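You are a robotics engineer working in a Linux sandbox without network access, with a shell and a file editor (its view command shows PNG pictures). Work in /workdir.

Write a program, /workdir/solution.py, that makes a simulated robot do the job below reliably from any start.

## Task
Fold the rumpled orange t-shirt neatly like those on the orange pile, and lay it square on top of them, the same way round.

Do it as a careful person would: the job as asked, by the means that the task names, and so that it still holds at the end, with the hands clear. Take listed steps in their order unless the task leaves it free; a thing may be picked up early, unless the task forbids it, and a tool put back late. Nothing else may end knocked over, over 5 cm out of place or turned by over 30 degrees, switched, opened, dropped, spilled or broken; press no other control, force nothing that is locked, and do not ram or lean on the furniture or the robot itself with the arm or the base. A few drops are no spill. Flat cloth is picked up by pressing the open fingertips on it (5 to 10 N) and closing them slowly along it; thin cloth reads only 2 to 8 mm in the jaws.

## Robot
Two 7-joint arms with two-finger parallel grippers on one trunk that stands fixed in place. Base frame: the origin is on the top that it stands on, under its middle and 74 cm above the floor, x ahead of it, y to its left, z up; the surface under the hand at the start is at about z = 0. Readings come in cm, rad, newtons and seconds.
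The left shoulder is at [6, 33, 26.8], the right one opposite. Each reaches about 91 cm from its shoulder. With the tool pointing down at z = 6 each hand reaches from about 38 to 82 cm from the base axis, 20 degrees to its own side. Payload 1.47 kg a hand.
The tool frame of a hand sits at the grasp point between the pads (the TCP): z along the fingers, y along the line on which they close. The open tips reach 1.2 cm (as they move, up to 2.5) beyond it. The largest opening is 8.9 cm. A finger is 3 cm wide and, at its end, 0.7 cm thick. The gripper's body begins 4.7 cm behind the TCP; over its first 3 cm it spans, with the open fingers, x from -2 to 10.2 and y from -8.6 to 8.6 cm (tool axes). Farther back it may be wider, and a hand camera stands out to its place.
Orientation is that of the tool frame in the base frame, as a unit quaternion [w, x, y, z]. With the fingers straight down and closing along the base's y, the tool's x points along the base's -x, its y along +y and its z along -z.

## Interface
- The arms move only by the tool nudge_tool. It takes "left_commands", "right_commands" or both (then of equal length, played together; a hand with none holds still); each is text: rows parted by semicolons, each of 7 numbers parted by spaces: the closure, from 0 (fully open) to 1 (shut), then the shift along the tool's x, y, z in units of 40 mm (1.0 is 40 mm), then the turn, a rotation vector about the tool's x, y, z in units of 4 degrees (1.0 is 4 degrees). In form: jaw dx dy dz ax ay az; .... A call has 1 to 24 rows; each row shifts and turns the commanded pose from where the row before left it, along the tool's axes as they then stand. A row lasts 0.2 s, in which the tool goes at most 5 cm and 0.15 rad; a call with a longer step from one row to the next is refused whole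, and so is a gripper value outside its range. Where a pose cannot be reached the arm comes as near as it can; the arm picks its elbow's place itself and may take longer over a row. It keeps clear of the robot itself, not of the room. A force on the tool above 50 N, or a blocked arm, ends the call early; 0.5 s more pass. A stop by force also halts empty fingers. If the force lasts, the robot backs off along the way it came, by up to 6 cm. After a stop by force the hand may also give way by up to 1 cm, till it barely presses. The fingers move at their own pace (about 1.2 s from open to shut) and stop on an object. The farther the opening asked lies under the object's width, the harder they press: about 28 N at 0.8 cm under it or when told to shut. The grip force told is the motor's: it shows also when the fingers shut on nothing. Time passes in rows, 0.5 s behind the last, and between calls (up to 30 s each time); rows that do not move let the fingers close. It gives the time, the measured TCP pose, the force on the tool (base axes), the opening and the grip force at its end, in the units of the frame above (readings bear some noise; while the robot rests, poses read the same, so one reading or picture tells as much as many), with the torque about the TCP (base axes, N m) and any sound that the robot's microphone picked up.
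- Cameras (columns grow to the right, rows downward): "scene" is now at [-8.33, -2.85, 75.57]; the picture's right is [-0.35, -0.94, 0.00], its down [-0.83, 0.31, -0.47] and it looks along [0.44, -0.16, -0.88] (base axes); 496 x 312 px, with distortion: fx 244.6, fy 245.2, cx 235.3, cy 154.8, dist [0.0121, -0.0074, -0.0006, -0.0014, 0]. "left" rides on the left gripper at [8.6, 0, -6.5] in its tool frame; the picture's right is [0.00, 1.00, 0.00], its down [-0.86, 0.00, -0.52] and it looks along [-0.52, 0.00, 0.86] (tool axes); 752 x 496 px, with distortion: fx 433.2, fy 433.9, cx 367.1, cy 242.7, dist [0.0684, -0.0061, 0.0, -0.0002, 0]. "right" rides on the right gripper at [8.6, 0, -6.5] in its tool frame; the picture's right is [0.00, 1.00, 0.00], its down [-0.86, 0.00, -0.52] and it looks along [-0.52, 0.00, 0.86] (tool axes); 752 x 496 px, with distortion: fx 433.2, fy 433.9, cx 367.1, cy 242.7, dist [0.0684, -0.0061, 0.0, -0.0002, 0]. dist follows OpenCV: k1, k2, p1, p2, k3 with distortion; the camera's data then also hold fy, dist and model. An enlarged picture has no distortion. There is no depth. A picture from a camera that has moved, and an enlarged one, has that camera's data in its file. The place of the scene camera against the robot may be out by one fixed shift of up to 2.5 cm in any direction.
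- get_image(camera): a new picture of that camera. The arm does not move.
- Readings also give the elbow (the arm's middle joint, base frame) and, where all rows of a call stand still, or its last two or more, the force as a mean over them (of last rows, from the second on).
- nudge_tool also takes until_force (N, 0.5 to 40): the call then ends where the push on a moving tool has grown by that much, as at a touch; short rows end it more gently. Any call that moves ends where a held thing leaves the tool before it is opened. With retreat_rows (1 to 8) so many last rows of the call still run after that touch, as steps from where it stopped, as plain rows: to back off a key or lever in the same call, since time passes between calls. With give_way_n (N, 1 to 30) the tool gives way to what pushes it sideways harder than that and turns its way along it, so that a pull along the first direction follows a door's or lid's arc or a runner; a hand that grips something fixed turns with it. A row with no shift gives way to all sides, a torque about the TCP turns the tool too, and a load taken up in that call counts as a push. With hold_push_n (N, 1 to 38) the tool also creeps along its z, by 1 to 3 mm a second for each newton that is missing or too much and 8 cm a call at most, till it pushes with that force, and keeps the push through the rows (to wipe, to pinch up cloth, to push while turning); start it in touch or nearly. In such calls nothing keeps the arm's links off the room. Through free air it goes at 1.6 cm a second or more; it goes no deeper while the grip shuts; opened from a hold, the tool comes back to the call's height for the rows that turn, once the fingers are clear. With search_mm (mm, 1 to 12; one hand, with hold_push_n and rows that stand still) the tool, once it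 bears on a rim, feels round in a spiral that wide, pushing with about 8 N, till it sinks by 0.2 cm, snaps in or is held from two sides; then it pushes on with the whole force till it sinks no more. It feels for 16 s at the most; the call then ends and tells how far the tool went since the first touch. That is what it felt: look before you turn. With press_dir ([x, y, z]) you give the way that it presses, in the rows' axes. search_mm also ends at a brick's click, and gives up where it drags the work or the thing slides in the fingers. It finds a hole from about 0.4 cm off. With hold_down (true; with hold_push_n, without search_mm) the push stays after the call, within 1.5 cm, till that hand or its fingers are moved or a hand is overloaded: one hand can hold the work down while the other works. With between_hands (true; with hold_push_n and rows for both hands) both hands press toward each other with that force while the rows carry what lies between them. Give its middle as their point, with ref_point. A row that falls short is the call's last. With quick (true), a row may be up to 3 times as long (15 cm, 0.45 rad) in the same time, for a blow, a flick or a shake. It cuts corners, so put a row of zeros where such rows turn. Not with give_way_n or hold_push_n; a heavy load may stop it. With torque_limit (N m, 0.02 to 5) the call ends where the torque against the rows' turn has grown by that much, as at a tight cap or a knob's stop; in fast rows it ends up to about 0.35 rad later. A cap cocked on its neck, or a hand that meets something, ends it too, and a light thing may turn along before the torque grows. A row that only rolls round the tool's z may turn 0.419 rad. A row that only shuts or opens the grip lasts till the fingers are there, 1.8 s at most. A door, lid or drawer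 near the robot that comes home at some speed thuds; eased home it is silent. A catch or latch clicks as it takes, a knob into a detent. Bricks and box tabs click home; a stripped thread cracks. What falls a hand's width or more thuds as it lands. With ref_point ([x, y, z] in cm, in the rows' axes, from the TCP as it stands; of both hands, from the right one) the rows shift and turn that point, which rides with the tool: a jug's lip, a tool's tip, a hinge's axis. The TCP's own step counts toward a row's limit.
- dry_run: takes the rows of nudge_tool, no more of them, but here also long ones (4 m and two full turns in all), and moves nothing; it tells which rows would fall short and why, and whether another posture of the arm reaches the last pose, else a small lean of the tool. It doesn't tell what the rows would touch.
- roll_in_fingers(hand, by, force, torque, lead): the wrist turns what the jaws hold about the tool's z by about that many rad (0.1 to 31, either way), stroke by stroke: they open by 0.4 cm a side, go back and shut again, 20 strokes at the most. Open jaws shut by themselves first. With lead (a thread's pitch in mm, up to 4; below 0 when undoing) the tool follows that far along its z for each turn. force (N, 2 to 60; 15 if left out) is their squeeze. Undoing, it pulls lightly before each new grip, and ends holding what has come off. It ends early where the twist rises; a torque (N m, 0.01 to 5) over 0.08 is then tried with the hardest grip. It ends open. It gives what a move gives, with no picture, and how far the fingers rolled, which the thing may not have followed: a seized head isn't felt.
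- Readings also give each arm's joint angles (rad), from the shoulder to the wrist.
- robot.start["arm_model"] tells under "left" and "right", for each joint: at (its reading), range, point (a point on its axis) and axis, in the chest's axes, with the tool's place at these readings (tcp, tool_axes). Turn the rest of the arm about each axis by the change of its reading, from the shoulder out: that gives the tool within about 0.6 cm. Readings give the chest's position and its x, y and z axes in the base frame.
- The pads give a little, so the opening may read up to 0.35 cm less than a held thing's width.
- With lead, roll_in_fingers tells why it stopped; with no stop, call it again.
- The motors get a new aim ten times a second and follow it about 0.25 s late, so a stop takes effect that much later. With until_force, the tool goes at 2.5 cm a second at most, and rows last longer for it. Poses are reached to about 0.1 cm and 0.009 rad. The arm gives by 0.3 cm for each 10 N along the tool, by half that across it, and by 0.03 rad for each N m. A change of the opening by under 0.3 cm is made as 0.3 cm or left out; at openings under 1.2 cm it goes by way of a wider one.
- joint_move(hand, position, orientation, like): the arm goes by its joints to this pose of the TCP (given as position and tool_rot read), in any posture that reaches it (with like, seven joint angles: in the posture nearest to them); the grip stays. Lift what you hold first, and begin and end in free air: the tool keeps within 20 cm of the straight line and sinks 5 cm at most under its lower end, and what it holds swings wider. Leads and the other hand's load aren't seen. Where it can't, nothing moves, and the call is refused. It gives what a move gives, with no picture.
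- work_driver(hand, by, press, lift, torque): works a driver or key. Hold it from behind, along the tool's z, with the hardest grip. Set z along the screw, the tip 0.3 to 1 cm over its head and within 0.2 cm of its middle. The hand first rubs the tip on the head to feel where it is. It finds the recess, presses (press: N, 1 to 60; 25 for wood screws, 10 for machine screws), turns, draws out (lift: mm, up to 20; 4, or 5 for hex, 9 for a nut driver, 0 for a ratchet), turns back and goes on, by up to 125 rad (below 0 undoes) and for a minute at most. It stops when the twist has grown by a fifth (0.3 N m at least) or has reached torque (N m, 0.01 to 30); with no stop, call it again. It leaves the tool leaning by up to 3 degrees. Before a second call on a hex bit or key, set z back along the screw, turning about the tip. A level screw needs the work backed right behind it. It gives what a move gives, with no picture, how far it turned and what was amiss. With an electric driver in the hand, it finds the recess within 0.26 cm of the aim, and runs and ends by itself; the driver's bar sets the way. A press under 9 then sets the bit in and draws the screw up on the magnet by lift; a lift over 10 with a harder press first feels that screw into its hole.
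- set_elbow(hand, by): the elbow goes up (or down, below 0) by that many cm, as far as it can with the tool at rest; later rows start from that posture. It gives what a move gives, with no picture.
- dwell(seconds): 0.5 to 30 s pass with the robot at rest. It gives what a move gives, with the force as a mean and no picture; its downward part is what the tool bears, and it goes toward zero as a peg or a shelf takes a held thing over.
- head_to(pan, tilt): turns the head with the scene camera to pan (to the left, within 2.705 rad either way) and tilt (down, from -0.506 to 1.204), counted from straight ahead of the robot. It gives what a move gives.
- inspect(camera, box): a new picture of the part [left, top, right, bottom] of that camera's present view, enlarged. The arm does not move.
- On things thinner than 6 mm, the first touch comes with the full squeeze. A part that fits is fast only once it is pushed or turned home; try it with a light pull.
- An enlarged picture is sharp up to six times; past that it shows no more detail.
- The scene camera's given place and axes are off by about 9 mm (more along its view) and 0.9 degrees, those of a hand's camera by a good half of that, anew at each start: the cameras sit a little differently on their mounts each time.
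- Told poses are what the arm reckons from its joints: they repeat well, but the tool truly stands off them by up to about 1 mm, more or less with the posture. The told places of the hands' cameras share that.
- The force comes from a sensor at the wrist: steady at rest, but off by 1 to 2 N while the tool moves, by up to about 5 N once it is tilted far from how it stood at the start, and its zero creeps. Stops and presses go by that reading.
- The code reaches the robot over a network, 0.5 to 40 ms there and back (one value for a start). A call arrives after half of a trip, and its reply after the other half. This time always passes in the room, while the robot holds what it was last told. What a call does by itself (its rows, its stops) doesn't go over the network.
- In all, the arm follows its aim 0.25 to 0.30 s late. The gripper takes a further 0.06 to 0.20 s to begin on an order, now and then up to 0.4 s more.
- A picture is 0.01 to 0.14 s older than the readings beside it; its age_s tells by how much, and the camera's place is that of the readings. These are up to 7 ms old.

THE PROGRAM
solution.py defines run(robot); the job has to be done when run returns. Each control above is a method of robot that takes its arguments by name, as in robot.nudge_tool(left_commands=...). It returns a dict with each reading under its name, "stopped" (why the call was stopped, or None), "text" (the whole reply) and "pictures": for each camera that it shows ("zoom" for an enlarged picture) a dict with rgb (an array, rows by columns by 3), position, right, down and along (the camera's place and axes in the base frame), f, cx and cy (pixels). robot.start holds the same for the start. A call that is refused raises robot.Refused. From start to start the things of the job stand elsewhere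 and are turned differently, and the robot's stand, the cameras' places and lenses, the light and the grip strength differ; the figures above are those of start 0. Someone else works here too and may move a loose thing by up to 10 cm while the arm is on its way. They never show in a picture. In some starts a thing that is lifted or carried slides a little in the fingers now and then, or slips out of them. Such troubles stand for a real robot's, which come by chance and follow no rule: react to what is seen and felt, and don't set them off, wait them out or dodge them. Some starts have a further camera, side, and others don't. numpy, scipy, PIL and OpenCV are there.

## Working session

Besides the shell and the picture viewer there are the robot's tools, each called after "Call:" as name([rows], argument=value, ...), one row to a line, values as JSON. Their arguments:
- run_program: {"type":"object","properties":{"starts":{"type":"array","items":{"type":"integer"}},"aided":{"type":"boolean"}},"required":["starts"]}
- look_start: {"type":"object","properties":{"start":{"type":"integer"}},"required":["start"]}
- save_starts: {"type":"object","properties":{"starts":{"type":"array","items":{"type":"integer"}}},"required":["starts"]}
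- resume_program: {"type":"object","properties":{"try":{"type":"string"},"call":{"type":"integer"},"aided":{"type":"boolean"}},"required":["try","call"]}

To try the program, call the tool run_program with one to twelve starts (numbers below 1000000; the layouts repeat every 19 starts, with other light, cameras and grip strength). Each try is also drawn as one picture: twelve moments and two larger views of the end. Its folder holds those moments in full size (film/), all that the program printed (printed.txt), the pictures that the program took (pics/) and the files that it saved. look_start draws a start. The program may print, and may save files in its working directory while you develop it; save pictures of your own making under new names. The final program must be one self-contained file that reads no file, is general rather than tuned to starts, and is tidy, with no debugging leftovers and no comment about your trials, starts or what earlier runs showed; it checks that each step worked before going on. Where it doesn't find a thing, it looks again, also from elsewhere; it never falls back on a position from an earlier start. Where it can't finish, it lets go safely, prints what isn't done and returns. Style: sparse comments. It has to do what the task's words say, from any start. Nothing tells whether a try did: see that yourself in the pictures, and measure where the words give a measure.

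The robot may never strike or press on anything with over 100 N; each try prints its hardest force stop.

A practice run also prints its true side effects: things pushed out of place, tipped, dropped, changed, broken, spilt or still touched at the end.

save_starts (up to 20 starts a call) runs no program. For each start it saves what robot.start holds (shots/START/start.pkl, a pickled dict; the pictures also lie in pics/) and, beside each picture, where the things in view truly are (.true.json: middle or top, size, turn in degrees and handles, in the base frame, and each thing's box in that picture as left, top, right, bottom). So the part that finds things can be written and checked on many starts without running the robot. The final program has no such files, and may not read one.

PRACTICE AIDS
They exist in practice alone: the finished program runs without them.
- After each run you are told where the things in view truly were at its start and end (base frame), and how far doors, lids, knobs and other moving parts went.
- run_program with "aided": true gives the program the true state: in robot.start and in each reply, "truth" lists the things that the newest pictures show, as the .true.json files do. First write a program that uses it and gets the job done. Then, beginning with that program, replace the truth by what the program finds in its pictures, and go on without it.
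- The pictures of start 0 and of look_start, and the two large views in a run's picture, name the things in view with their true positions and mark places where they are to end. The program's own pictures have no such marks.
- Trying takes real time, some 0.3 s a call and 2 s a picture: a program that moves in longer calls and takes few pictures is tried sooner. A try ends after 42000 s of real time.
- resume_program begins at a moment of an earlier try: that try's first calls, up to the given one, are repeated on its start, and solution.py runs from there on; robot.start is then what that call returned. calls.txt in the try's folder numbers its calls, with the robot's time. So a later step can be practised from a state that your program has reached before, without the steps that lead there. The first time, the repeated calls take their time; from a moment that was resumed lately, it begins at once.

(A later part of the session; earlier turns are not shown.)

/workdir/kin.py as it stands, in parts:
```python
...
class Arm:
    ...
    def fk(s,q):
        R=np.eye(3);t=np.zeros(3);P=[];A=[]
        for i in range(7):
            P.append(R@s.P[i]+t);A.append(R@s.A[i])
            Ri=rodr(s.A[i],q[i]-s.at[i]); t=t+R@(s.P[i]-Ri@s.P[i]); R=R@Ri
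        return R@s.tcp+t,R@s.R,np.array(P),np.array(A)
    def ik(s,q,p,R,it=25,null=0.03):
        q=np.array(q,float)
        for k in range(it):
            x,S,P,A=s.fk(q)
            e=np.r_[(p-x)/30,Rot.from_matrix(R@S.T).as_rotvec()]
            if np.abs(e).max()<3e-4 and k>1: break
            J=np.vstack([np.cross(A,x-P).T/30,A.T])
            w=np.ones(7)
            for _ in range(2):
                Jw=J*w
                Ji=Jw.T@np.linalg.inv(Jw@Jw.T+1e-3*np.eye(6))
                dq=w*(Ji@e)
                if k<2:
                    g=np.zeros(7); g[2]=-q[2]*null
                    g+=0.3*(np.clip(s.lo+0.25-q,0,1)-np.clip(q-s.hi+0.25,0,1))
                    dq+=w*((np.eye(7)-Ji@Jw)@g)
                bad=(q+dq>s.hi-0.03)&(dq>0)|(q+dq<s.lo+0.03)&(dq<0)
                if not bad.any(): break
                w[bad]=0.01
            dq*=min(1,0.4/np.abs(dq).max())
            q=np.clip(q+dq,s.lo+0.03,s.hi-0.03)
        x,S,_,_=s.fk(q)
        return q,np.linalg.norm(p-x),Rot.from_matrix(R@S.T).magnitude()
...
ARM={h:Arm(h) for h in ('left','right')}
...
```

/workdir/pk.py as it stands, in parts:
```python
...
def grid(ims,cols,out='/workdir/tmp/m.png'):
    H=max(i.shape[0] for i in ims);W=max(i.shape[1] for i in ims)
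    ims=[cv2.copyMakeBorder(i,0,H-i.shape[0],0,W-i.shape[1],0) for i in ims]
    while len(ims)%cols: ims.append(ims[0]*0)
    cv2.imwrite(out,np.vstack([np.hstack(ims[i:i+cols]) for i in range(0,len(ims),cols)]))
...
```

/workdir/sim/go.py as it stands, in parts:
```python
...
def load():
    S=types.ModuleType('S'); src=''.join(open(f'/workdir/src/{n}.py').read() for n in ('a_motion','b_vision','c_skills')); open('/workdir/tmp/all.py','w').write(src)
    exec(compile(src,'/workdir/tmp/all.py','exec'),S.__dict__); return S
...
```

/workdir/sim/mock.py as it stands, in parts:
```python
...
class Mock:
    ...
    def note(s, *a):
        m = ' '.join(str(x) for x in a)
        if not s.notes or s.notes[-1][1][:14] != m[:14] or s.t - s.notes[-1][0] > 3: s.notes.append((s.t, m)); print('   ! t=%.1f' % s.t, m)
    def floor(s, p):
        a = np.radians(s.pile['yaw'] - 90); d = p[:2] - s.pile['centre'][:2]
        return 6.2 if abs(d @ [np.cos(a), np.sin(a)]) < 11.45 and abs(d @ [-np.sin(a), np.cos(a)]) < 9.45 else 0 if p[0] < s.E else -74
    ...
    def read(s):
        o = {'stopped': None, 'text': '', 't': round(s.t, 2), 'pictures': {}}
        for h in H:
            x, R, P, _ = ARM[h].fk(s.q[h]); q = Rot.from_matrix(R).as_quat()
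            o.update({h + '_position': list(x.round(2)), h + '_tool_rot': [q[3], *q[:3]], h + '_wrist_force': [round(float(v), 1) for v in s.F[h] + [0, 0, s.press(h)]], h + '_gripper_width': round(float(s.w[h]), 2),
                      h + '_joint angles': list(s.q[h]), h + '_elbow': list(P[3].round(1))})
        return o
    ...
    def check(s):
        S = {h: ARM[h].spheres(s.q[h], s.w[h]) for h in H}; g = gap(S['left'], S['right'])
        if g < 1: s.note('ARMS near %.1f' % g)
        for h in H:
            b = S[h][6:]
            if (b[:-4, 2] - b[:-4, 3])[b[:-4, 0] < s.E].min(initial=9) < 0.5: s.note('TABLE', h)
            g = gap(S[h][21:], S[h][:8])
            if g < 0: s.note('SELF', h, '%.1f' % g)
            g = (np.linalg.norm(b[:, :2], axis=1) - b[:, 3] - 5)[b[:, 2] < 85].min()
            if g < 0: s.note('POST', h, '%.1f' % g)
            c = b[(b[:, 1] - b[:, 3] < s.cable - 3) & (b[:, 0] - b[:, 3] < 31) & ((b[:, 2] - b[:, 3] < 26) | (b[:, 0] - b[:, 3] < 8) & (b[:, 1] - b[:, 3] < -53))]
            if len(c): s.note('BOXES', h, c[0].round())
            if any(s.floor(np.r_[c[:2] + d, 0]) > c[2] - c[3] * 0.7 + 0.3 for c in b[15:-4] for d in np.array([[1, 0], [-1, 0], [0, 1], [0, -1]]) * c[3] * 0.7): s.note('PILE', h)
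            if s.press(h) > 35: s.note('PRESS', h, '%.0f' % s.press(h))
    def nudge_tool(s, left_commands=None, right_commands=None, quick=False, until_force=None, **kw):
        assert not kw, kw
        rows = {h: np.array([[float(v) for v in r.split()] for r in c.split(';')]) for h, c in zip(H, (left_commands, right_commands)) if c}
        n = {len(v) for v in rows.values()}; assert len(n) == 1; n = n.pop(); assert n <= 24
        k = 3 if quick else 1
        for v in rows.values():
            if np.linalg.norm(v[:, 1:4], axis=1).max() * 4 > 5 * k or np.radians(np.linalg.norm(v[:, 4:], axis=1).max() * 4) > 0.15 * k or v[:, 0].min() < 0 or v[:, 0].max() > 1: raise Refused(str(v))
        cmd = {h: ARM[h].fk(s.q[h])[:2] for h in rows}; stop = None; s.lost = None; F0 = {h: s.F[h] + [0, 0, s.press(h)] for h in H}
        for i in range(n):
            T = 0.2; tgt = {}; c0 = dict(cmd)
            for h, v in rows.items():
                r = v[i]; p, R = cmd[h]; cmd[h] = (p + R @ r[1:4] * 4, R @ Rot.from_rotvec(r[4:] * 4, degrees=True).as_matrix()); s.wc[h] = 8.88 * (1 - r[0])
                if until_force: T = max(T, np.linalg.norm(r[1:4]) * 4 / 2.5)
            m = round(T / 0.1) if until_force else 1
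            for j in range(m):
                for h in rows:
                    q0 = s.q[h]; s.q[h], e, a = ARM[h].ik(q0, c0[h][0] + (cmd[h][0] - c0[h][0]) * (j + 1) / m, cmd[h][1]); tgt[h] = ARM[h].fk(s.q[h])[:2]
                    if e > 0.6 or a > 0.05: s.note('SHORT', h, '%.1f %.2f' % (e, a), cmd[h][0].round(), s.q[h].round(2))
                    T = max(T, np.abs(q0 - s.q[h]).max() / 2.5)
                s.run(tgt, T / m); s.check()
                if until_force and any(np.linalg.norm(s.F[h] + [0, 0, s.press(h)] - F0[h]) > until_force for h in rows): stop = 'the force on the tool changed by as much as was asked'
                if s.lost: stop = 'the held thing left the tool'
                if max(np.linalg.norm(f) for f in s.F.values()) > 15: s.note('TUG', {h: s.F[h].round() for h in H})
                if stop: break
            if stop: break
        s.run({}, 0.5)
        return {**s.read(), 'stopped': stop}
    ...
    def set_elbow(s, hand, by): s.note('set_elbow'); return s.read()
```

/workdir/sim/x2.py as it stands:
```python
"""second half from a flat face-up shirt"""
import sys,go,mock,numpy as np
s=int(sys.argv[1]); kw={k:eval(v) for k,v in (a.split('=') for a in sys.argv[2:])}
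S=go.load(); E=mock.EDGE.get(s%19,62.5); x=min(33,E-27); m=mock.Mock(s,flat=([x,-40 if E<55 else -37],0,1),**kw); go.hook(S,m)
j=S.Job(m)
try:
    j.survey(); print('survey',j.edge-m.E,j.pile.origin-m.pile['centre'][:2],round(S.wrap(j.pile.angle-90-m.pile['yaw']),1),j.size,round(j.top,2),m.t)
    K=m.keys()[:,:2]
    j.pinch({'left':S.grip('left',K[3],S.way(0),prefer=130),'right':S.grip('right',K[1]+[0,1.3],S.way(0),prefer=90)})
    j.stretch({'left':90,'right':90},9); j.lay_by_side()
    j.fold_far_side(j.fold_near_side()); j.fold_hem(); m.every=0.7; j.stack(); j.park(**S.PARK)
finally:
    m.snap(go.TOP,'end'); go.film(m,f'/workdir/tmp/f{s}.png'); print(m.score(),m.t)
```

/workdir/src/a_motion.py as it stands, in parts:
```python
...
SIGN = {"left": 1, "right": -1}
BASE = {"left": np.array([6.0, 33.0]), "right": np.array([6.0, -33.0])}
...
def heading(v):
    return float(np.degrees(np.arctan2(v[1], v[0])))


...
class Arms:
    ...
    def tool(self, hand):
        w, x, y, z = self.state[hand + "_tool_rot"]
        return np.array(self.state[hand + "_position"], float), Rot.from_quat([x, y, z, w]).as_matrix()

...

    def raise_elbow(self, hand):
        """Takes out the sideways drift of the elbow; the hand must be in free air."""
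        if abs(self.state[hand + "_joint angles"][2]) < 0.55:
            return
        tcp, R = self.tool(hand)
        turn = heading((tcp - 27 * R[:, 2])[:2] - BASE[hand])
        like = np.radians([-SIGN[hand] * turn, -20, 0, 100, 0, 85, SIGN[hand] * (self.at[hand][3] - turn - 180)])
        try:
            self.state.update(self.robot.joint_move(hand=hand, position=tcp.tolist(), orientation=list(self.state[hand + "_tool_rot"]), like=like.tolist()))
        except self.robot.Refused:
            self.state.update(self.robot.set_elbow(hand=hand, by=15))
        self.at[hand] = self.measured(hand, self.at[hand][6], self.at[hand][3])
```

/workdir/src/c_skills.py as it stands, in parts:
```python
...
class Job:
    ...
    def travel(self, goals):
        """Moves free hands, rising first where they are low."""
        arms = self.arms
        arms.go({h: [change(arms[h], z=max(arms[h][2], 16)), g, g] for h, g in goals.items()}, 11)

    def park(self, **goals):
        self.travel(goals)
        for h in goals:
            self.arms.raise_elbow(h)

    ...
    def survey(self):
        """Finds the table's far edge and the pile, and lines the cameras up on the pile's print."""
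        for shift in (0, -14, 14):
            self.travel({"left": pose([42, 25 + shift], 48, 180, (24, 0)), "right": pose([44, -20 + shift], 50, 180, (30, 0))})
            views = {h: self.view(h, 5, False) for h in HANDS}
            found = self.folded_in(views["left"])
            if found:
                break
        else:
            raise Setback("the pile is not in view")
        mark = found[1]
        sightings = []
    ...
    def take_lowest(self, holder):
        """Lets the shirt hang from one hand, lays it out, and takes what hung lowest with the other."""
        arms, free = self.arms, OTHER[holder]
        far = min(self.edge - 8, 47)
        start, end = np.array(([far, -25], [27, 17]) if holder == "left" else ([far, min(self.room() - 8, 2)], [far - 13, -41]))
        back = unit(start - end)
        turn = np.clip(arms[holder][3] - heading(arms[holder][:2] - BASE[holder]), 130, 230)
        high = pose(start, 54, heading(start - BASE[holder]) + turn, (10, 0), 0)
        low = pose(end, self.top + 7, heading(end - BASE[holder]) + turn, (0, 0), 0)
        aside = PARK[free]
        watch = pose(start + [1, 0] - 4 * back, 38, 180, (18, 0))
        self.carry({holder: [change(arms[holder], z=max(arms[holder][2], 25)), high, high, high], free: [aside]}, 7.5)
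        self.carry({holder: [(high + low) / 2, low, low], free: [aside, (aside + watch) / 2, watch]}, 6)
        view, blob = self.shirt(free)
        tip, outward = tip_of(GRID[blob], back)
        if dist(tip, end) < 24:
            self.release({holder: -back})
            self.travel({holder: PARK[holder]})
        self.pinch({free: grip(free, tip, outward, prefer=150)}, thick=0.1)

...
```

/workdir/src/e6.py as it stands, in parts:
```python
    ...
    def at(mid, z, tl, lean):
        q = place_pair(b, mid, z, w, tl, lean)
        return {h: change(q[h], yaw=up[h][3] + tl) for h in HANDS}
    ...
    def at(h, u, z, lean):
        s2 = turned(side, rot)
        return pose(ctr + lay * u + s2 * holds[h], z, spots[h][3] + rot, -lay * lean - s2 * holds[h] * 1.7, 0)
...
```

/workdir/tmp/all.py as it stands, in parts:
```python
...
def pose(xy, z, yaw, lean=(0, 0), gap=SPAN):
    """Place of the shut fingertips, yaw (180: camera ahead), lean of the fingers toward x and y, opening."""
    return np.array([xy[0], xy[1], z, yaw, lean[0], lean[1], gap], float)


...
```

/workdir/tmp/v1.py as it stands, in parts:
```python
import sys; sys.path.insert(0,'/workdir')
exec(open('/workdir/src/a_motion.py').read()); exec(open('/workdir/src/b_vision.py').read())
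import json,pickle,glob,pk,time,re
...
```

```bash
cd /workdir; ls shots/6 shots/6/pics; python3 - <<'E'
import pickle,glob,json,numpy as np
for L in range(19):
    d=pickle.load(open(f'shots/{L}/start.pkl','rb'))
    names={t['name'] for f in glob.glob(f'shots/{L}/pics/*.true.json') for t in json.load(open(f))['things']}
    print(L,list(d['pictures']),np.round(d['pictures']['scene']['position']),d['right_elbow'],names)
E
grep -n -i "stopped\|blocked" runs/00[3-7]*/log.txt runs/00[3-7]*/printed.txt | cut -c1-260 | head -20
```

```text
shots/6:
pics
start.pkl

shots/6/pics:
000_left.json
000_left.png
000_left.true.json
000_right.json
000_right.png
000_right.true.json
000_scene.json
000_scene.png
000_scene.true.json
000_side.json
000_side.png
000_side.true.json
0 ['scene', 'right', 'left'] [-8. -3. 76.] [3.32, -22.4, 54.49] {'blue plug', 'orange t-shirt', 'folded orange t-shirt', 'green plug'}
1 ['scene', 'right', 'left', 'side'] [322. 605. 147.] [1.59, -19.02, 52.69] {'folded orange t-shirt', 'blue plug', 'orange t-shirt', 'green plug'}
2 ['scene', 'right', 'left'] [-8. -3. 76.] [-0.11, -19.3, 52.52] {'grey plug', 'folded orange t-shirt', 'orange t-shirt', 'green plug', 'blue plug'}
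3 ['scene', 'right', 'left', 'side'] [324. 604. 127.] [6.41, -26.21, 55.78] {'blue plug', 'orange t-shirt', 'folded orange t-shirt', 'green plug'}
4 ['scene', 'right', 'left', 'side'] [286. 663. 112.] [2.32, -44.69, 53.9] {'folded orange t-shirt', 'orange t-shirt'}
5 ['scene', 'right', 'left', 'side'] [309. 686. 123.] [3.19, -42.19, 55.0] {'folded orange t-shirt', 'orange t-shirt'}
6 ['scene', 'right', 'left', 'side'] [-280.  673.  112.] [8.78, -51.6, 49.92] {'grey plug', 'folded orange t-shirt', 'orange t-shirt', 'green plug', 'blue plug'}
7 ['scene', 'right', 'left'] [-7. -3. 77.] [-0.1, -53.48, 47.5] {'folded orange t-shirt', 'orange t-shirt'}
8 ['scene', 'right', 'left', 'side'] [280. 672.  93.] [2.71, -41.89, 54.99] {'folded orange t-shirt', 'orange t-shirt'}
9 ['scene', 'right', 'left', 'side'] [345. 118. 107.] [4.01, -51.19, 50.3] {'folded orange t-shirt', 'orange t-shirt'}
10 ['scene', 'right', 'left', 'side'] [-361.  133.  100.] [4.89, -50.3, 51.01] {'grey plug', 'folded orange t-shirt', 'orange t-shirt', 'green plug', 'blue plug'}
11 ['scene', 'right', 'left', 'side'] [341. 116. 109.] [1.5, -46.2, 53.07] {'folded orange t-shirt', 'orange t-shirt'}
12 ['scene', 'right', 'left', 'side'] [-373.   62.  102.] [7.91, -25.0, 55.4] {'folded orange t-shirt', 'orange t-shirt', 'green plug'}
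13 ['scene', 'right', 'left', 'side'] [-359.  143.  125.] [8.61, -42.89, 54.69] {'folded orange t-shirt', 'orange t-shirt', 'green plug'}
14 ['scene', 'right', 'left', 'side'] [341.  97. 100.] [6.79, -24.7, 55.4] {'folded orange t-shirt', 'orange t-shirt', 'green plug'}
15 ['scene', 'right', 'left', 'side'] [233. 693. 155.] [8.6, -43.5, 54.5] {'folded orange t-shirt', 'orange t-shirt', 'green plug'}
16 ['scene', 'right', 'left', 'side'] [281. 695. 155.] [2.8, -50.2, 50.93] {'folded orange t-shirt', 'blue plug', 'orange t-shirt', 'green plug'}
17 ['scene', 'right', 'left', 'side'] [282. 659. 121.] [7.09, -48.5, 52.2] {'folded orange t-shirt', 'blue plug', 'orange t-shirt', 'green plug'}
18 ['scene', 'right', 'left', 'side'] [-366.  566.  124.] [4.81, -25.0, 55.51] {'blue plug', 'folded orange t-shirt', 'green plug'}
runs/003_start0/printed.txt:2:dict_keys(['stopped', 'text', 't', 'left_position', 'left_tool_rot', 'left_wrist_force', 'left_moment', 'left_gripper_width', 'left_grasp_force', 'left_joint angles', 'left_elbow', 'right_position', 'right_tool_rot', 'right_wrist_
runs/003_start0/printed.txt:26:dict_keys(['stopped', 'text', 't', 'left_position', 'left_tool_rot', 'left_wrist_force', 'left_moment', 'left_gripper_width', 'left_grasp_force', 'left_joint angles', 'left_elbow', 'right_position', 'right_tool_rot', 'right_wrist
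runs/004_start0/printed.txt:2:stopped: stopped in row 11 (right hand): the force on the tool changed by as much as was asked; the commanded pose now lies on the row's line, as far along as the tool got
runs/004_start0/printed.txt:4:stopped: stopped in row 6 (right hand): the force on the tool changed by as much as was asked; the commanded pose now lies on the row's line, as far along as the tool got
runs/004_start0/printed.txt:6:stopped: stopped in row 6 (right hand): the force on the tool changed by as much as was asked; the commanded pose now lies on the row's line, as far along as the tool got
runs/004_start0/printed.txt:8:stopped: stopped in row 6 (right hand): the force on the tool changed by as much as was asked; the commanded pose now lies on the row's line, as far along as the tool got
runs/004_start0/printed.txt:10:stopped: stopped in row 8 (right hand): the force on the tool changed by as much as was asked; the commanded pose now lies on the row's line, as far along as the tool got
runs/004_start2/printed.txt:2:stopped: stopped in row 12 (right hand): the force on the tool changed by as much as was asked; the commanded pose now lies on the row's line, as far along as the tool got
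runs/004_start2/printed.txt:4:stopped: stopped in row 7 (right hand): the force on the tool changed by as much as was asked; the commanded pose now lies on the row's line, as far along as the tool got
runs/004_start2/printed.txt:6:stopped: stopped in row 6 (right hand): the force on the tool changed by as much as was asked; the commanded pose now lies on the row's line, as far along as the tool got
runs/004_start2/printed.txt:8:stopped: stopped in row 6 (right hand): the force on the tool changed by as much as was asked; the commanded pose now lies on the row's line, as far along as the tool got
runs/004_start2/printed.txt:10:stopped: stopped in row 21 (right hand): the force on the tool changed by as much as was asked; the commanded pose now lies on the row's line, as far along as the tool got
runs/006_start14/printed.txt:3:dict_keys(['stopped', 'text', 'right hand would fall short', 'pictures'])
runs/006_start14/printed.txt:5:dict_keys(['stopped', 'text', 'right hand would fall short', 'pictures'])
runs/007_start10/printed.txt:9:  stopped: stopped in row 8 (right hand): the arm was blocked (forearm on something outside); the commanded pose is now the measured one
runs/007_start10/printed.txt:13:  stopped: stopped in row 2 (right hand): the arm was blocked (forearm on something outside); the commanded pose is now the measured one
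runs/007_start15/printed.txt:9:  stopped: stopped in row 7 (right hand): the arm was blocked (forearm on something outside); the commanded pose is now the measured one
runs/007_start15/printed.txt:15:  stopped: stopped in row 11 (left hand): the arm was blocked (hand on the other arm); the commanded pose is now the measured one
runs/007_start5/printed.txt:11:  stopped: stopped in row 12 (right hand): the arm was blocked (forearm on something outside); the commanded pose is now the measured one
runs/007_start6/printed.txt:11:  stopped: stopped in row 8 (right hand): the arm was blocked (forearm on something outside); the commanded pose is now the measured onegrep: runs/00[3-7]*/log.txt: No such file or directory
```

```bash
cd /workdir; for s in 10 15 5 6; do echo == $s; grep -B1 -A1 "something outside" runs/007_start$s/printed.txt | cut -c1-420; done; python3 - <<'E'
import cv2,pk
pk.grid([cv2.resize(cv2.imread(f'shots/{L}/pics/000_side.png'),(600,400)) for L in (4,5,6,8,10,11,13,15,9)],3)
E
```

```text
== 10
     hem [[47.5, -7.3, 33.3], [46.8, -10.9, 33.8]] sleeves [[50.5, -17.3, 47.3], [43.6, -12.8, 45.7]] neck [44.4, -17.1, 62.6] open 0.12 top 66.8
  stopped: stopped in row 8 (right hand): the arm was blocked (forearm on something outside); the commanded pose is now the measured one
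h2  t=30.8  real=937  l: [ 44.2   9.2  33.4 135.5  32.6 -34.1] F[3.5, -3.3, 8.9] w0.28  r: [ 42.5 -29.8  47.6 256.9  34.   28.2] F[2.5, -0.6, -0.3] w7.43
--
hem width 25.77071981920567
  stopped: stopped in row 2 (right hand): the arm was blocked (forearm on something outside); the commanded pose is now the measured one
a2  t=48.6  real=1377  l: [ 44.2   9.2  33.4 135.5  32.6 -34.1] F[1.4, 0.0, -5.1] w0.28  r: [ 49.    7.5   8.9 222.9  47.6  44.8] F[1.4, -2.0, 4.0] w0.32
== 15
     hem [[48.0, -17.1, 25.0], [51.8, -19.2, 28.2]] sleeves [[52.5, -12.1, 48.8], [39.5, -17.9, 40.6]] neck [46.0, -15.3, 63.7] open 0.09 top 68.1
  stopped: stopped in row 7 (right hand): the arm was blocked (forearm on something outside); the commanded pose is now the measured one
h2  t=36.6  real=1058  l: [ 44.1  10.6  28.1 130.5  31.4 -34. ] F[0.1, -0.3, -0.4] w0.44  r: [ 43.1 -28.4  47.  198.7  36.6  20.5] F[0.1, 0.0, -0.2] w7.13
== 5
     hem [[36.5, 12.8, 1.0], [37.0, 9.5, 0.1]] sleeves [[46.5, -8.7, 0.2], [39.2, -6.3, 1.7]] neck [39.0, -27.5, 0.5] open 0.35 top 4.4
  stopped: stopped in row 12 (right hand): the arm was blocked (forearm on something outside); the commanded pose is now the measured one
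h2  t=39.5  real=1151  l: [ 44.    2.   68.   97.5  34.6 -28.3] F[0.3, 0.3, -0.3] w0.51  r: [ 38.2 -39.9  52.  259.5  15.   84.1] F[1.5, 0.7, -0.1] w8.89
== 6
     hem [[37.7, 6.3, 2.3], [46.4, 6.4, 0.3]] sleeves [[49.6, -19.1, 0.1], [30.3, -11.2, 0.1]] neck [39.3, -31.1, 0.2] open 0.49 top 4.2
  stopped: stopped in row 8 (right hand): the arm was blocked (forearm on something outside); the commanded pose is now the measured one
h2  t=30.4  real=774  l: [ 40.9   4.3  40.8 185.4  16.  -12.3] F[-0.6, -0.6, 3.0] w0.29  r: [ 44.1 -28.3  49.7 212.6  20.6  33.9] F[0.0, 0.3, 0.6] w8.89
```

View /workdir/tmp/m.png

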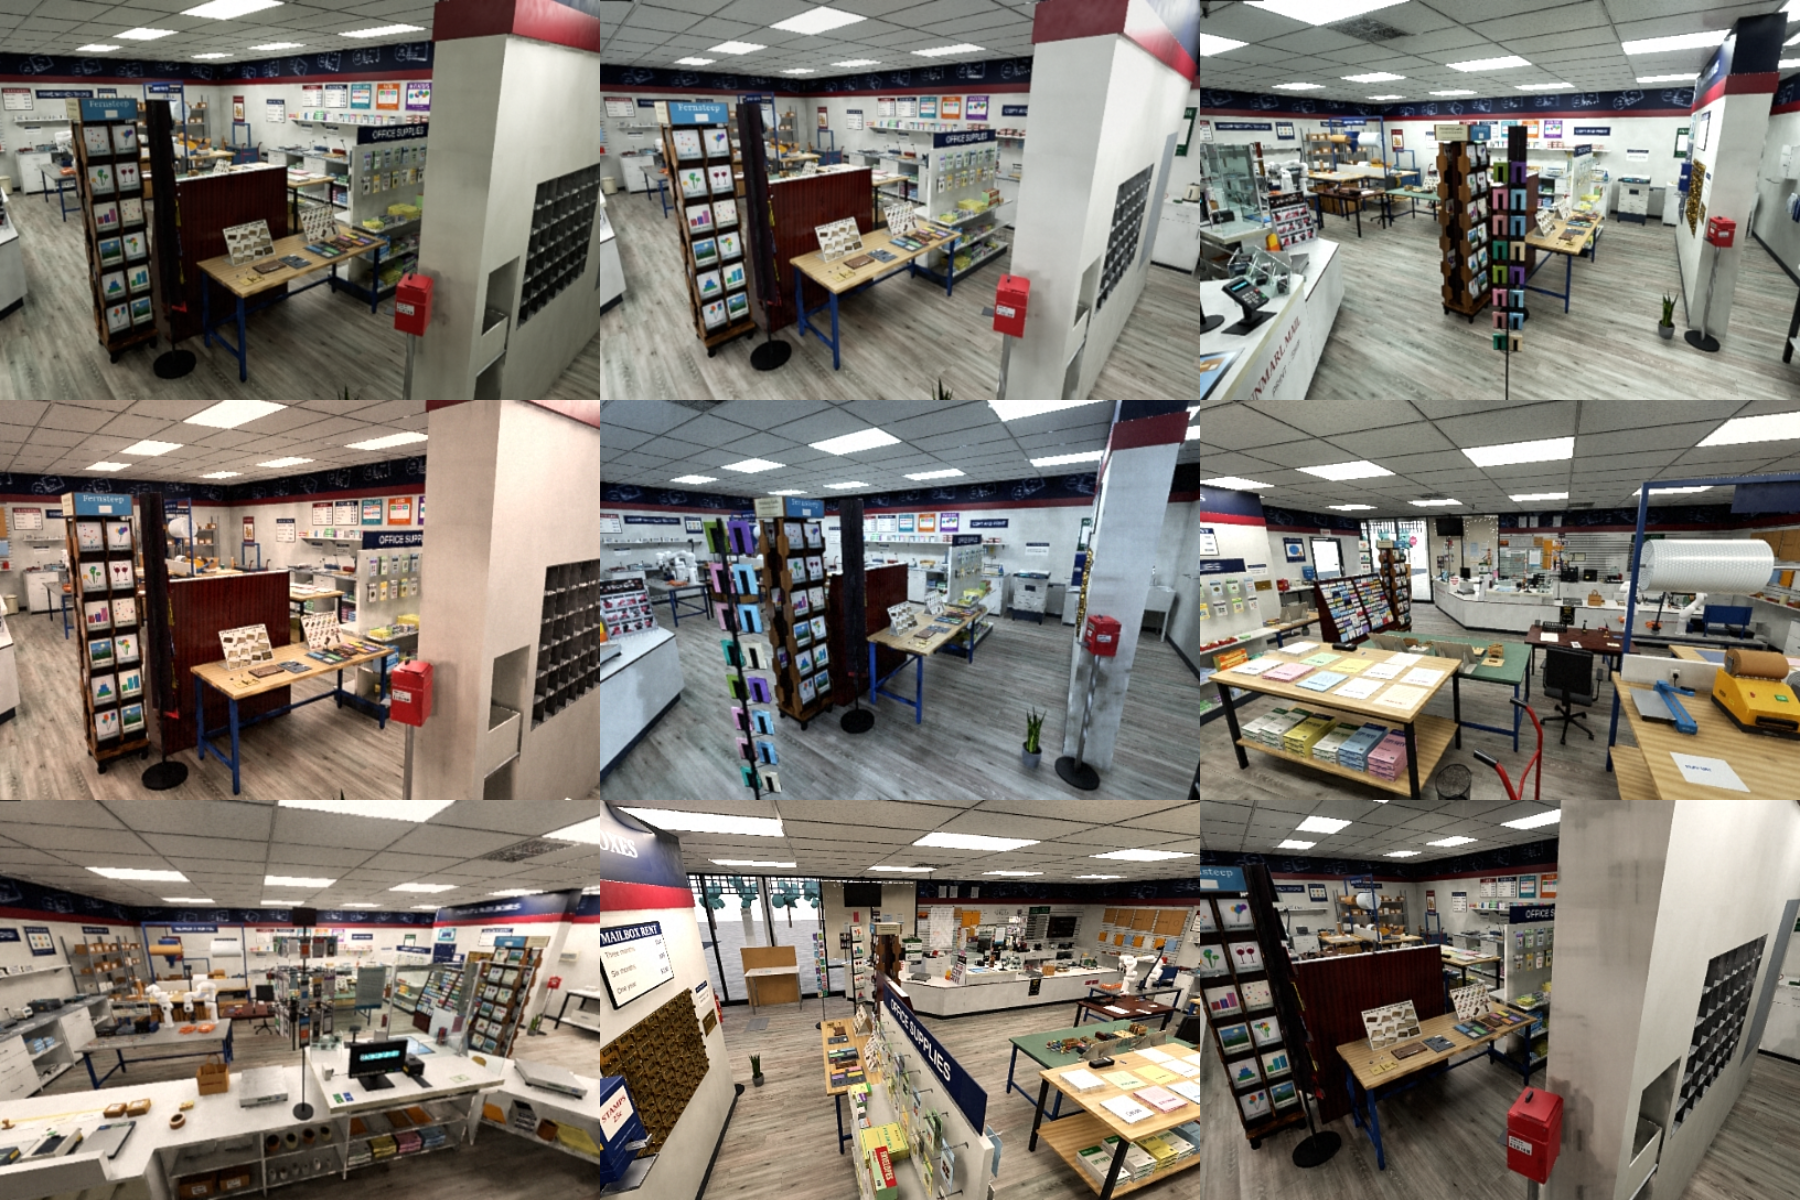

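```bash
cd /workdir; ls runs/007_start6 runs/005_start6; python3 - <<'E'
import pickle,glob,numpy as np
from kin import ARM
np.set_printoptions(precision=1,suppress=True,linewidth=200)
for f in sorted(glob.glob('runs/00[78]_start*/*.pkl')):
    d=pickle.load(open(f,'rb'))
    if not isinstance(d,dict) or 'state' not in d: continue
    s=d['state']; q=np.array(s['right_joint angles']); e=np.array(s['right_elbow'])
    if e[1]<-44 or e[0]<-5: print(f[5:],e,q.round(2),np.array(s['right_position']))
E
grep -n "blocked" runs/007_start6/calls.txt | cut -c1-300; head -c 1200 runs/007_start6/calls.txt
```

```text
runs/005_start6:
a.pkl
b.pkl
c.pkl
calls.txt
d.pkl
e.pkl
f.pkl
film
film.png
pics
printed.txt
solution.py

runs/007_start6:
calls.txt
film
film.png
g1.pkl
h1.pkl
h2.pkl
l1_l.pkl
l1_r.pkl
l2_l.pkl
l2_r.pkl
pics
printed.txt
solution.py
007_start10/a2_pre.pkl [ -6.1 -53.2  45. ] [ 0.9 -1.1 -0.6  2.3 -0.3  1.  -0.9] [ 42.6 -29.1  47.2]
007_start10/h2.pkl [ -5.9 -53.2  45.1] [ 0.9 -1.1 -0.6  2.3 -0.3  1.1 -0.9] [ 42.5 -29.8  47.6]
007_start15/h2.pkl [ -6.  -51.8  46.5] [ 0.9 -1.  -0.5  2.3 -0.4  1.   0.2] [ 43.1 -28.4  47. ]
007_start4/h2.pkl [ -6.4 -54.   43.9] [ 0.8 -1.  -1.1  2.   0.6  1.5 -1.4] [ 38.1 -40.   52.1]
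007_start5/h2.pkl [ -6.2 -52.4  45.8] [ 0.8 -0.9 -1.1  2.   0.7  1.5 -1.5] [ 38.3 -39.9  52. ]
007_start5/h2_pre.pkl [ -6.2 -52.4  45.8] [ 0.8 -0.9 -1.1  2.   0.7  1.5 -1.5] [ 38.2 -39.9  52. ]
007_start6/h2.pkl [ -1.  -51.   49.4] [ 1.  -0.8 -0.7  2.  -0.1  1.3 -0.2] [ 44.1 -28.3  49.7]
007_start8/h2.pkl [ -6.5 -54.3  43.5] [ 0.8 -1.1 -1.1  2.   0.6  1.5 -1.4] [ 38.  -40.1  52. ]
007_start8/h2_pre.pkl [ -6.5 -54.3  43.5] [ 0.8 -1.1 -1.1  2.   0.6  1.5 -1.4] [ 38. -40.  52.]
008_start15/l2_l.pkl [ -3.7 -49.8  49.4] [ 0.9 -0.8 -0.8  3.  -0.7  1.1 -0.8] [ 23.3 -30.2   7.8]
008_start15/l2_r.pkl [ -3.7 -49.8  49.4] [ 0.9 -0.8 -0.8  3.  -0.7  1.1 -0.8] [ 23.3 -30.2   7.8]
1 2.6 s nudge_tool
2 4.0 s nudge_tool
3 5.1 s nudge_tool
4 9.3 s nudge_tool
5 9.3 s get_image
6 12.1 s nudge_tool
7 12.1 s get_image
8 14.2 s nudge_tool
9 19.4 s nudge_tool
10 21.2 s nudge_tool
11 21.3 s get_image
12 21.3 s get_image
13 23.1 s nudge_tool
14 24.2 s nudge_tool
15 28.4 s nudge_tool
16 30.4 s nudge_tool
17 30.4 s get_image
18 32.5 s nudge_tool
19 37.3 s nudge_tool
20 39.5 s nudge_tool
21 39.5 s get_image
22 39.5 s get_image
```

```bash
cd /workdir/sim; python3 - <<'E'
s=open('mock.py').read()
a=s.index("            c = b[(b[:, 1]"); b=s.index("            if any(s.floor(np.r_[c[:2] + d, 0])")
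s=s[:a]+"""            c = b[(b[:, 1] - b[:, 3] < s.cable - 3) & (b[:, 0] - b[:, 3] < 31) & (b[:, 2] - b[:, 3] < 26)]
            if len(c): s.note('BOXES', h, c[0].round())
            e = ARM[h].fk(s.q[h])[2][3]
            if e[1] < -46 and e[0] < 2 and s.t > 1.5: s.note('SIGN', e.round(), s.pose[h][0].round(), s.q[h].round(1))
"""+s[b:]
open('mock.py','w').write(s)
E
time timeout 200 python3 -u x2.py 6 2>&1 | tail -30 | head -22
```

```text
   ! t=48.4 SIGN [ -1. -47.  52.] [ 36. -19.  42.] [ 1.  -0.7 -0.3  2.2 -0.4  1.5  0.6]
   ! t=48.6 SIGN [ -2. -49.  51.] [ 34. -21.  37.] [ 1.  -0.8 -0.3  2.3 -0.4  1.5  0.6]
   ! t=48.8 SIGN [ -3. -50.  49.] [ 32. -23.  32.] [ 1.  -0.9 -0.4  2.5 -0.4  1.4  0.6]
   ! t=49.0 SIGN [ -4. -51.  48.] [ 31. -25.  27.] [ 0.9 -0.9 -0.4  2.6 -0.4  1.4  0.5]
   ! t=49.2 SIGN [ -5. -51.  47.] [ 29. -26.  22.] [ 0.9 -1.  -0.5  2.8 -0.5  1.3  0.5]
   ! t=49.4 SIGN [ -6. -51.  47.] [ 27. -28.  17.] [ 0.9 -1.  -0.6  2.9 -0.5  1.3  0.4]
   ! t=49.6 SIGN [ -3. -49.  50.] [ 27. -29.  11.] [ 0.8 -0.8 -0.7  3.  -0.6  1.   0.4]
   ! t=49.8 SIGN [ -1. -46.  53.] [ 26. -29.   7.] [ 0.8 -0.6 -0.8  3.  -0.7  0.8  0.4]
   ! t=53.5 ARMS near 0.9
   ! t=53.7 ARMS near 0.7
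t=59 fold_hem - - x38
  t=61 folded [35.  0.] 90.0 [21.6 22. ] 0.84
t=69 stack FAIL (10,19 w0.34) - x71
{'ok': False, 'edges': [-5.8, -34.6, -6.2, -30.7], 'size': [22.5, 22.8], 'neck': [-4.7, -23.9], 'over': 13, 'fill': 0.82, 'top': 0.4} 68.90000000000343
Traceback (most recent call last):
  File "/workdir/sim/x2.py", line 11, in <module>
    j.fold_far_side(j.fold_near_side()); j.fold_hem(); m.every=0.7; j.stack(); j.park(**S.PARK)
                                                                    ~~~~~~~^^
  File "/workdir/sim/go.py", line 20, in g
    try: r=f(self,*a,**k); return r
           ~^^^^^^^^^^^^^
  File "/workdir/tmp/all.py", line 770, in stack
real	0m40.914s
user	0m40.756s
sys	0m0.333s
```

```bash
cd /workdir; python3 - <<'E'
s=open('sim/mock.py').read()
s=s.replace("if g < 1: s.note('ARMS near %.1f' % g)","""if g < 1:
            a, b = S['left'], S['right']; i, j = np.unravel_index(np.argmin(np.linalg.norm(a[:, None, :3] - b[None, :, :3], axis=2) - a[:, None, 3] - b[None, :, 3]), (len(a), len(b)))
            s.note('ARMS near         %.1f' % g, i, j, a[i].round(), b[j].round())""")
s=s.replace("s.note('SIGN', e.round()","s.note('SIGN            ', e.round()").replace("s.note('BOXES', h,","s.note('BOXES        ', h,").replace("s.note('SHORT', h,","s.note('SHORT   ', h,")
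open('sim/mock.py','w').write(s)
p='src/a_motion.py'; s=open(p).read()
a=s.index("    def raise_elbow"); b=s.index("        try:\n            self.state.update(self.robot.joint_move")
s=s[:a]+'''    def tuck_elbow(self, hand):
        """Undoes the drift that would swing the elbow out behind the arm; the hand must be in free air."""
        if 0.2 < self.state[hand + "_joint angles"][2] < 1.2:
            return
        tcp, R = self.tool(hand)
        turn = heading((tcp - 27 * R[:, 2])[:2] - BASE[hand])
        like = np.radians([-SIGN[hand] * turn - 38, -20, 38, 100, 0, 85, SIGN[hand] * (self.at[hand][3] - turn - 180)])
'''+s[b:]
s=s.replace("""        except self.robot.Refused:
            self.state.update(self.robot.set_elbow(hand=hand, by=15))
""","""        except self.robot.Refused:
            self.state.update(self.robot.set_elbow(hand=hand, by=15))
""")
open(p,'w').write(s)
p='src/c_skills.py'; s=open(p).read()
s=s.replace("raise_elbow","tuck_elbow")
s=s.replace("""            self.travel({"left": pose([42, 25 + shift], 48, 180, (24, 0)), "right": pose([44, -20 + shift], 50, 180, (30, 0))})""","""            self.park(left=pose([42, 25 + shift], 48, 180, (24, 0)), right=pose([44, -20 + shift], 50, 180, (30, 0)))""")
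open(p,'w').write(s)
E
cd sim; time timeout 200 python3 -u x2.py 6 2>&1 | head -24
```

```text
survey -0.19999999999999574 [0.  0.1] 0.3 [19.3 23.3] 5.72 14.91999999999977
t=27 stretch 39.85 (24,32 w0.34) (14,1 w0.34) x0
t=32 lay_by_side True (24,32 w0.34) (14,1 w0.34) x0
t=36 fold_near_side - - x4
  t=41 near fold [ 34.  -29.6] 87.63 0.98 [-9.2 -9.9] [0.  0.3 0.7] 0.41
t=51 fold_far_side - - x4
  t=56 folded [34.9 -9.5] 88.41 [20.3 40.3] 0.93
   ! t=57.8 POST left -0.3
   ! t=58.0 POST left -2.0
   ! t=58.2 ARMS near         -0.5 19 21 [ 36. -22.  39.   5.] [ 28. -27.  39.   5.]
   ! t=59.5 POST left -0.2
   ! t=59.7 ARMS near         -0.5 19 21 [ 37. -24.  28.   5.] [ 28. -27.  28.   5.]
   ! t=59.7 POST left -0.3
   ! t=59.9 ARMS near         -0.5 19 21 [ 37. -24.  28.   5.] [ 28. -27.  28.   5.]
   ! t=59.9 POST left -0.5
   ! t=60.1 ARMS near         -0.5 19 21 [ 37. -24.  28.   5.] [ 28. -27.  28.   5.]
   ! t=60.1 POST left -0.7
   ! t=60.8 ARMS near         -0.5 19 21 [ 37. -24.  28.   5.] [ 28. -27.  28.   5.]
   ! t=60.8 POST left -0.9
   ! t=61.0 ARMS near         -0.5 19 21 [ 37. -24.  28.   5.] [ 28. -27.  28.   5.]
   ! t=61.0 POST left -1.0
   ! t=61.7 ARMS near         -0.5 19 21 [ 37. -24.  28.   5.] [ 28. -27.  28.   5.]
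   ! t=61.7 POST left -1.1
   ! t=61.9 ARMS near         -0.7 19 21 [ 37. -24.  28.   5.] [ 28. -26.  28.   5.]
real	0m17.592s
user	0m17.582s
sys	0m0.203s
```

```bash
cd /workdir/sim; sed -i "s/s.note('POST', h, '%.1f' % g)/s.note('POST      ', h, '%.1f' % g, s.q[h].round(1), s.pose[h][0].round(), ARM[h].fk(s.q[h])[2][3].round())/" mock.py; sed -i "s/s.notes\[-1\]\[1\]\[:14\] != m\[:14\] or s.t - s.notes\[-1\]\[0\] > 3/not any(n[1][:14] == m[:14] and s.t - n[0] < 3 for n in s.notes)/" mock.py; time timeout 200 python3 -u x2.py 6 2>&1 | head -16
```

```text
survey -0.19999999999999574 [0.  0.1] 0.3 [19.3 23.3] 5.72 14.91999999999977
t=27 stretch 39.85 (24,32 w0.34) (14,1 w0.34) x0
t=32 lay_by_side True (24,32 w0.34) (14,1 w0.34) x0
t=36 fold_near_side - - x4
  t=41 near fold [ 34.  -29.6] 87.63 0.98 [-9.2 -9.9] [0.  0.3 0.7] 0.41
t=51 fold_far_side - - x4
  t=56 folded [34.9 -9.5] 88.41 [20.3 40.3] 0.93
   ! t=57.8 POST       left -0.3 [-1.3 -0.6  1.9  1.7  0.8  1.2  0.9] [41. -9. 24.] [ 6. 13. 49.]
   ! t=58.2 ARMS near         -0.5 19 21 [ 36. -22.  39.   5.] [ 28. -27.  39.   5.]
   ! t=60.8 POST       left -0.9 [-1.7 -1.5  1.8  0.9  1.6  1.5  1.2] [ 43. -29.   3.] [15.  5. 29.]
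   ! t=61.7 ARMS near         -0.5 19 21 [ 37. -24.  28.   5.] [ 28. -27.  28.   5.]
   ! t=63.8 POST       left -5.6 [-1.5 -1.6  1.4  1.3  1.9  1.8  1. ] [ 42. -24.   9.] [ 9.  3. 28.]
   ! t=64.8 ARMS near         -7.5 15 22 [22. -3. 32.  5.] [24. -4. 33.  5.]
   ! t=66.9 POST       left -5.1 [-1.5 -1.8  1.3  2.2  2.   2.3 -0.3] [43.  3.  7.] [ 9.  4. 21.]
t=68 fold_hem - - x42
   ! t=68.0 ARMS near         -2.0 14 25 [23.  2. 31.  5.] [24.  8. 26.  5.]
real	0m26.738s
user	0m26.725s
sys	0m0.225s
```

```bash
cd /workdir; python3 - <<'E'
import pickle,glob,numpy as np
np.set_printoptions(precision=2,suppress=True,linewidth=200)
for r in ('008_start10','008_start4','008_start5','008_start6','008_start15','008_start8'):
    rows=[]
    for f in glob.glob(f'runs/{r}/*.pkl'):
        d=pickle.load(open(f,'rb')); s=d['state']; rows.append((s['t'],f.split('/')[-1],s))
    rows.sort(key=lambda r:r[0]); last=-1; print(r)
    for t,n,s in rows:
        if t-last<0.5: continue
        last=t; print('  %5.1f'%t,*[f"{np.array(s[h+'_position']).round()} {np.array(s[h+'_joint angles'])[[0,1,2,3,4]]}" for h in('left','right')])
E
```

```text
008_start10
    2.8 [40. 28. 42.] [ 0.19 -0.58 -0.11  2.06  0.1 ] [ 41. -14.  46.] [ 0.64 -0.41 -0.03  1.85 -0.2 ]
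   18.0 [43. 21. 46.] [ 0.23 -0.45 -0.02  1.9   0.18] [ 45. -18.  50.] [ 0.79 -0.32 -0.26  1.64 -0.24]
   30.0 [42. 10. 48.] [ 0.33 -0.04  0.23  1.34  0.01] [ 42. -34.  48.] [ 1.11 -0.44 -0.77  1.55 -0.31]
   38.3 [43. 21. 46.] [ 0.74 -0.49 -0.35  1.9  -0.04] [ 46. -18.  50.] [ 1.86  0.82 -2.32  1.58  0.75]
   53.9 [42. 14. 48.] [ 0.81 -0.11 -0.29  1.42 -0.03] [ 42. -38.  48.] [ 1.3   0.76 -2.29  1.5   0.64]
   62.5 [43. 21. 46.] [ 1.38 -0.71 -0.68  1.88 -0.41] [ 45. -18.  50.] [ 2.21  0.61 -2.33  1.62  0.47]
008_start4
    2.8 [40. 28. 42.] [ 0.19 -0.58 -0.11  2.06  0.1 ] [ 41. -14.  46.] [ 0.42 -0.41  0.12  1.85 -0.11]
   22.5 [43. 20. 46.] [ 0.23 -0.46 -0.01  1.91  0.17] [ 45. -18.  50.] [ 0.54 -0.3  -0.07  1.64 -0.16]
   32.8 [42.  1. 48.] [ 0.46  0.15  0.31  1.14 -0.04] [ 42. -26.  48.] [ 0.19 -0.25  0.01  1.57  0.  ]
   41.7 [43. 20. 46.] [ 0.83 -0.52 -0.4   1.9  -0.08] [ 46. -18.  50.] [ 0.49 -0.3  -0.04  1.64 -0.14]
   51.5 [42.  2. 48.] [ 0.87  0.14 -0.18  1.15  0.03] [ 42. -26.  48.] [ 0.06 -0.25  0.1   1.56  0.04]
   60.9 [43. 21. 46.] [ 1.39 -0.73 -0.68  1.9  -0.43] [ 45. -18.  50.] [ 0.41 -0.29  0.03  1.64 -0.12]
008_start5
    2.8 [40. 28. 42.] [ 0.24 -0.58 -0.15  2.06  0.07] [ 41. -14.  46.] [ 0.43 -0.41  0.12  1.86 -0.12]
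   21.9 [43. 21. 46.] [ 0.28 -0.45 -0.05  1.9   0.16] [ 45. -18.  50.] [ 0.51 -0.31 -0.05  1.65 -0.15]
   38.6 [42.  9. 48.] [ 0.42 -0.02  0.17  1.31  0.  ] [ 42. -33.  48.] [ 0.76 -0.33 -0.56  1.55 -0.17]
   47.0 [44. 21. 46.] [ 1.03 -0.56 -0.53  1.9  -0.19] [ 46. -18.  50.] [ 0.2  -0.3   0.17  1.64 -0.06]
   63.1 [42. 10. 48.] [ 1.11 -0.05 -0.52  1.34 -0.03] [ 42. -35.  48.] [-0.27 -0.27  0.17  1.57  0.05]
   71.0 [43. 21. 46.] [ 1.1  -0.59 -0.56  1.9  -0.23] [ 46. -18.  50.] [ 0.26 -0.3   0.12  1.64 -0.07]
008_start6
    2.8 [40. 28. 42.] [ 0.35 -0.6  -0.21  2.07  0.03] [ 41. -14.  46.] [ 0.85 -0.42 -0.18  1.85 -0.27]
   23.1 [43. 21. 46.] [ 0.4  -0.45 -0.13  1.9   0.11] [ 45. -18.  50.] [ 0.96 -0.33 -0.37  1.63 -0.29]
   37.3 [41.  0. 48.] [ 0.64  0.15  0.13  1.11 -0.02] [ 43. -24.  48.] [ 0.67 -0.21 -0.34  1.51 -0.09]
   45.6 [43. 21. 46.] [ 0.8  -0.5  -0.39  1.9  -0.07] [ 45. -18.  50.] [ 1.03 -0.34 -0.43  1.64 -0.32]
   67.1 [42.  9. 48.] [ 0.82 -0.02 -0.23  1.31 -0.  ] [ 42. -33.  48.] [ 0.53 -0.29 -0.39  1.56 -0.12]
   75.7 [44. 21. 46.] [ 1.43 -0.73 -0.7   1.88 -0.45] [ 45. -18.  50.] [ 0.9  -0.32 -0.34  1.63 -0.27]
008_start15
    2.8 [40. 28. 42.] [ 0.2  -0.58 -0.12  2.06  0.09] [ 41. -14.  46.] [ 0.77 -0.41 -0.12  1.85 -0.24]
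   25.2 [43. 21. 46.] [ 0.24 -0.46 -0.02  1.9   0.18] [ 45. -18.  50.] [ 0.9  -0.33 -0.33  1.63 -0.27]
   36.2 [42.  3. 48.] [ 0.38  0.11  0.35  1.17 -0.03] [ 42. -27.  48.] [ 1.29 -0.41 -0.78  1.53 -0.29]
   42.5 [22. -1.  8.] [ 0.56 -0.12  0.68  2.66 -0.55] [ 23. -30.   8.] [ 0.86 -0.83 -0.76  3.02 -0.65]
   59.9 [42.  5. 48.] [ 0.44  0.07  0.23  1.22 -0.01] [ 42. -29.  48.] [ 1.28 -0.44 -0.79  1.54 -0.32]
   66.4 [43. 21. 46.] [ 0.4  -0.46 -0.13  1.9   0.11] [ 45. -18.  50.] [ 0.67 -0.31 -0.17  1.65 -0.2 ]
008_start8
    2.8 [40. 28. 42.] [ 0.36 -0.6  -0.22  2.06  0.02] [ 41. -14.  46.] [ 0.39 -0.42  0.14  1.85 -0.1 ]
   22.7 [44. 21. 46.] [ 0.39 -0.45 -0.13  1.9   0.12] [ 45. -18.  50.] [ 0.45 -0.29 -0.01  1.62 -0.13]
   33.9 [41. -0. 48.] [0.5  0.13 0.27 1.17 0.02] [ 42. -23.  48.] [ 0.68 -0.26 -0.34  1.56 -0.04]
   41.8 [43. 20. 47.] [ 0.68 -0.46 -0.29  1.86 -0.03] [ 45. -17.  50.] [ 0.13 -0.31  0.25  1.64 -0.05]
   47.6 [40. -3. 47.] [ 0.89  0.21 -0.03  1.07 -0.09] [ 41. -20.  48.] [ 0.43 -0.2  -0.01  1.52 -0.08]
   56.1 [44. 21. 46.] [ 1.06 -0.57 -0.54  1.9  -0.2 ] [ 45. -18.  50.] [-0.1  -0.33  0.39  1.64  0.04]
```

```bash
cd /workdir; python3 - <<'E'
p='src/a_motion.py'; s=open(p).read()
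a=s.index("    def tuck_elbow"); b=s.index("        try:\n            self.state.update(self.robot.joint_move")
s=s[:a]+'''    def right_elbow(self, hand):
        """Takes out the sideways drift of the elbow; the hand must be in free air."""
        tcp, R = self.tool(hand)
        inward = -SIGN[hand] * heading((tcp - 27 * R[:, 2])[:2] - BASE[hand])
        twist = (inward - USUAL_BEARING[hand]) / 2
        if abs(np.degrees(self.state[hand + "_joint angles"][2]) - twist) < 16:
            return
        like = np.radians([inward - twist, -20, twist, 100, 0, 85, inward + SIGN[hand] * (self.at[hand][3] - 180)])
'''.replace("right_elbow","centre_elbow")+s[b:]
s=s.replace('''DOWN = ''','''USUAL_BEARING = {"left": 25, "right": 5}
DOWN = ''')
open(p,'w').write(s)
p='src/c_skills.py'; s=open(p).read()
s=s.replace("tuck_elbow","centre_elbow")
s=s.replace("""free: [aside]}, 7.5)
""","""free: [aside]}, 7.5)
        arms.centre_elbow(free)
""")
open(p,'w').write(s)
s=open('kin.py').read().replace("null=0.03","null=0.0"); open('kin.py','w').write(s)
E
cd sim; time timeout 200 python3 -u x2.py 6 2>&1 | head -16
```

```text
/workdir/kin.py:38: RuntimeWarning: divide by zero encountered in scalar divide
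  dq*=min(1,0.4/np.abs(dq).max())
survey 7.105427357601002e-15 [0.  0.1] 0.2 [19.4 23.3] 5.71 13.399999999999803
t=25 stretch 39.83 (24,32 w0.34) (14,1 w0.34) x0
t=30 lay_by_side True (24,32 w0.34) (14,1 w0.34) x0
t=34 fold_near_side - - x4
  t=36 near fold [ 34.3 -29.6] 87.58 0.97 [ -9.2 -10.1] [0.  0.3 0.8] 0.44
t=47 fold_far_side - - x4
   ! t=47.5 SIGN             [ -6. -46.  51.] [ 40. -25.  28.] [ 0.7 -0.8 -0.3  2.6 -0.5  1.   1.7]
  t=52 folded [35.2 -9.6] 89.01 [20.6 40.6] 0.92
t=63 fold_hem - - x16
  t=67 folded [35.5 -1.2] 88.85 [22.2 23.9] 0.83
t=67 stack FAIL - - x16
{'ok': False, 'edges': [-4.6, -36.4, -5.3, -30.7], 'size': [22.2, 24.6], 'neck': [-4.7, -23.9], 'over': 14, 'fill': 0.83, 'top': 0.3} 66.86000000000384
Traceback (most recent call last):
  File "/workdir/sim/x2.py", line 11, in <module>
real	0m32.141s
user	0m32.147s
sys	0m0.175s
```

```bash
cd /workdir/sim; sed -i 's/dq\*=min(1,0.4\/np.abs(dq).max())/dq*=min(1,0.4\/(np.abs(dq).max()+1e-9))/' ../kin.py; python3 - <<'E'
import cv2
im=cv2.imread('/workdir/tmp/f6.png'); cv2.imwrite('/workdir/tmp/m.png',cv2.resize(im[:,:1500],None,fx=1.3,fy=1.3))
E
```

```text
(no output)
```

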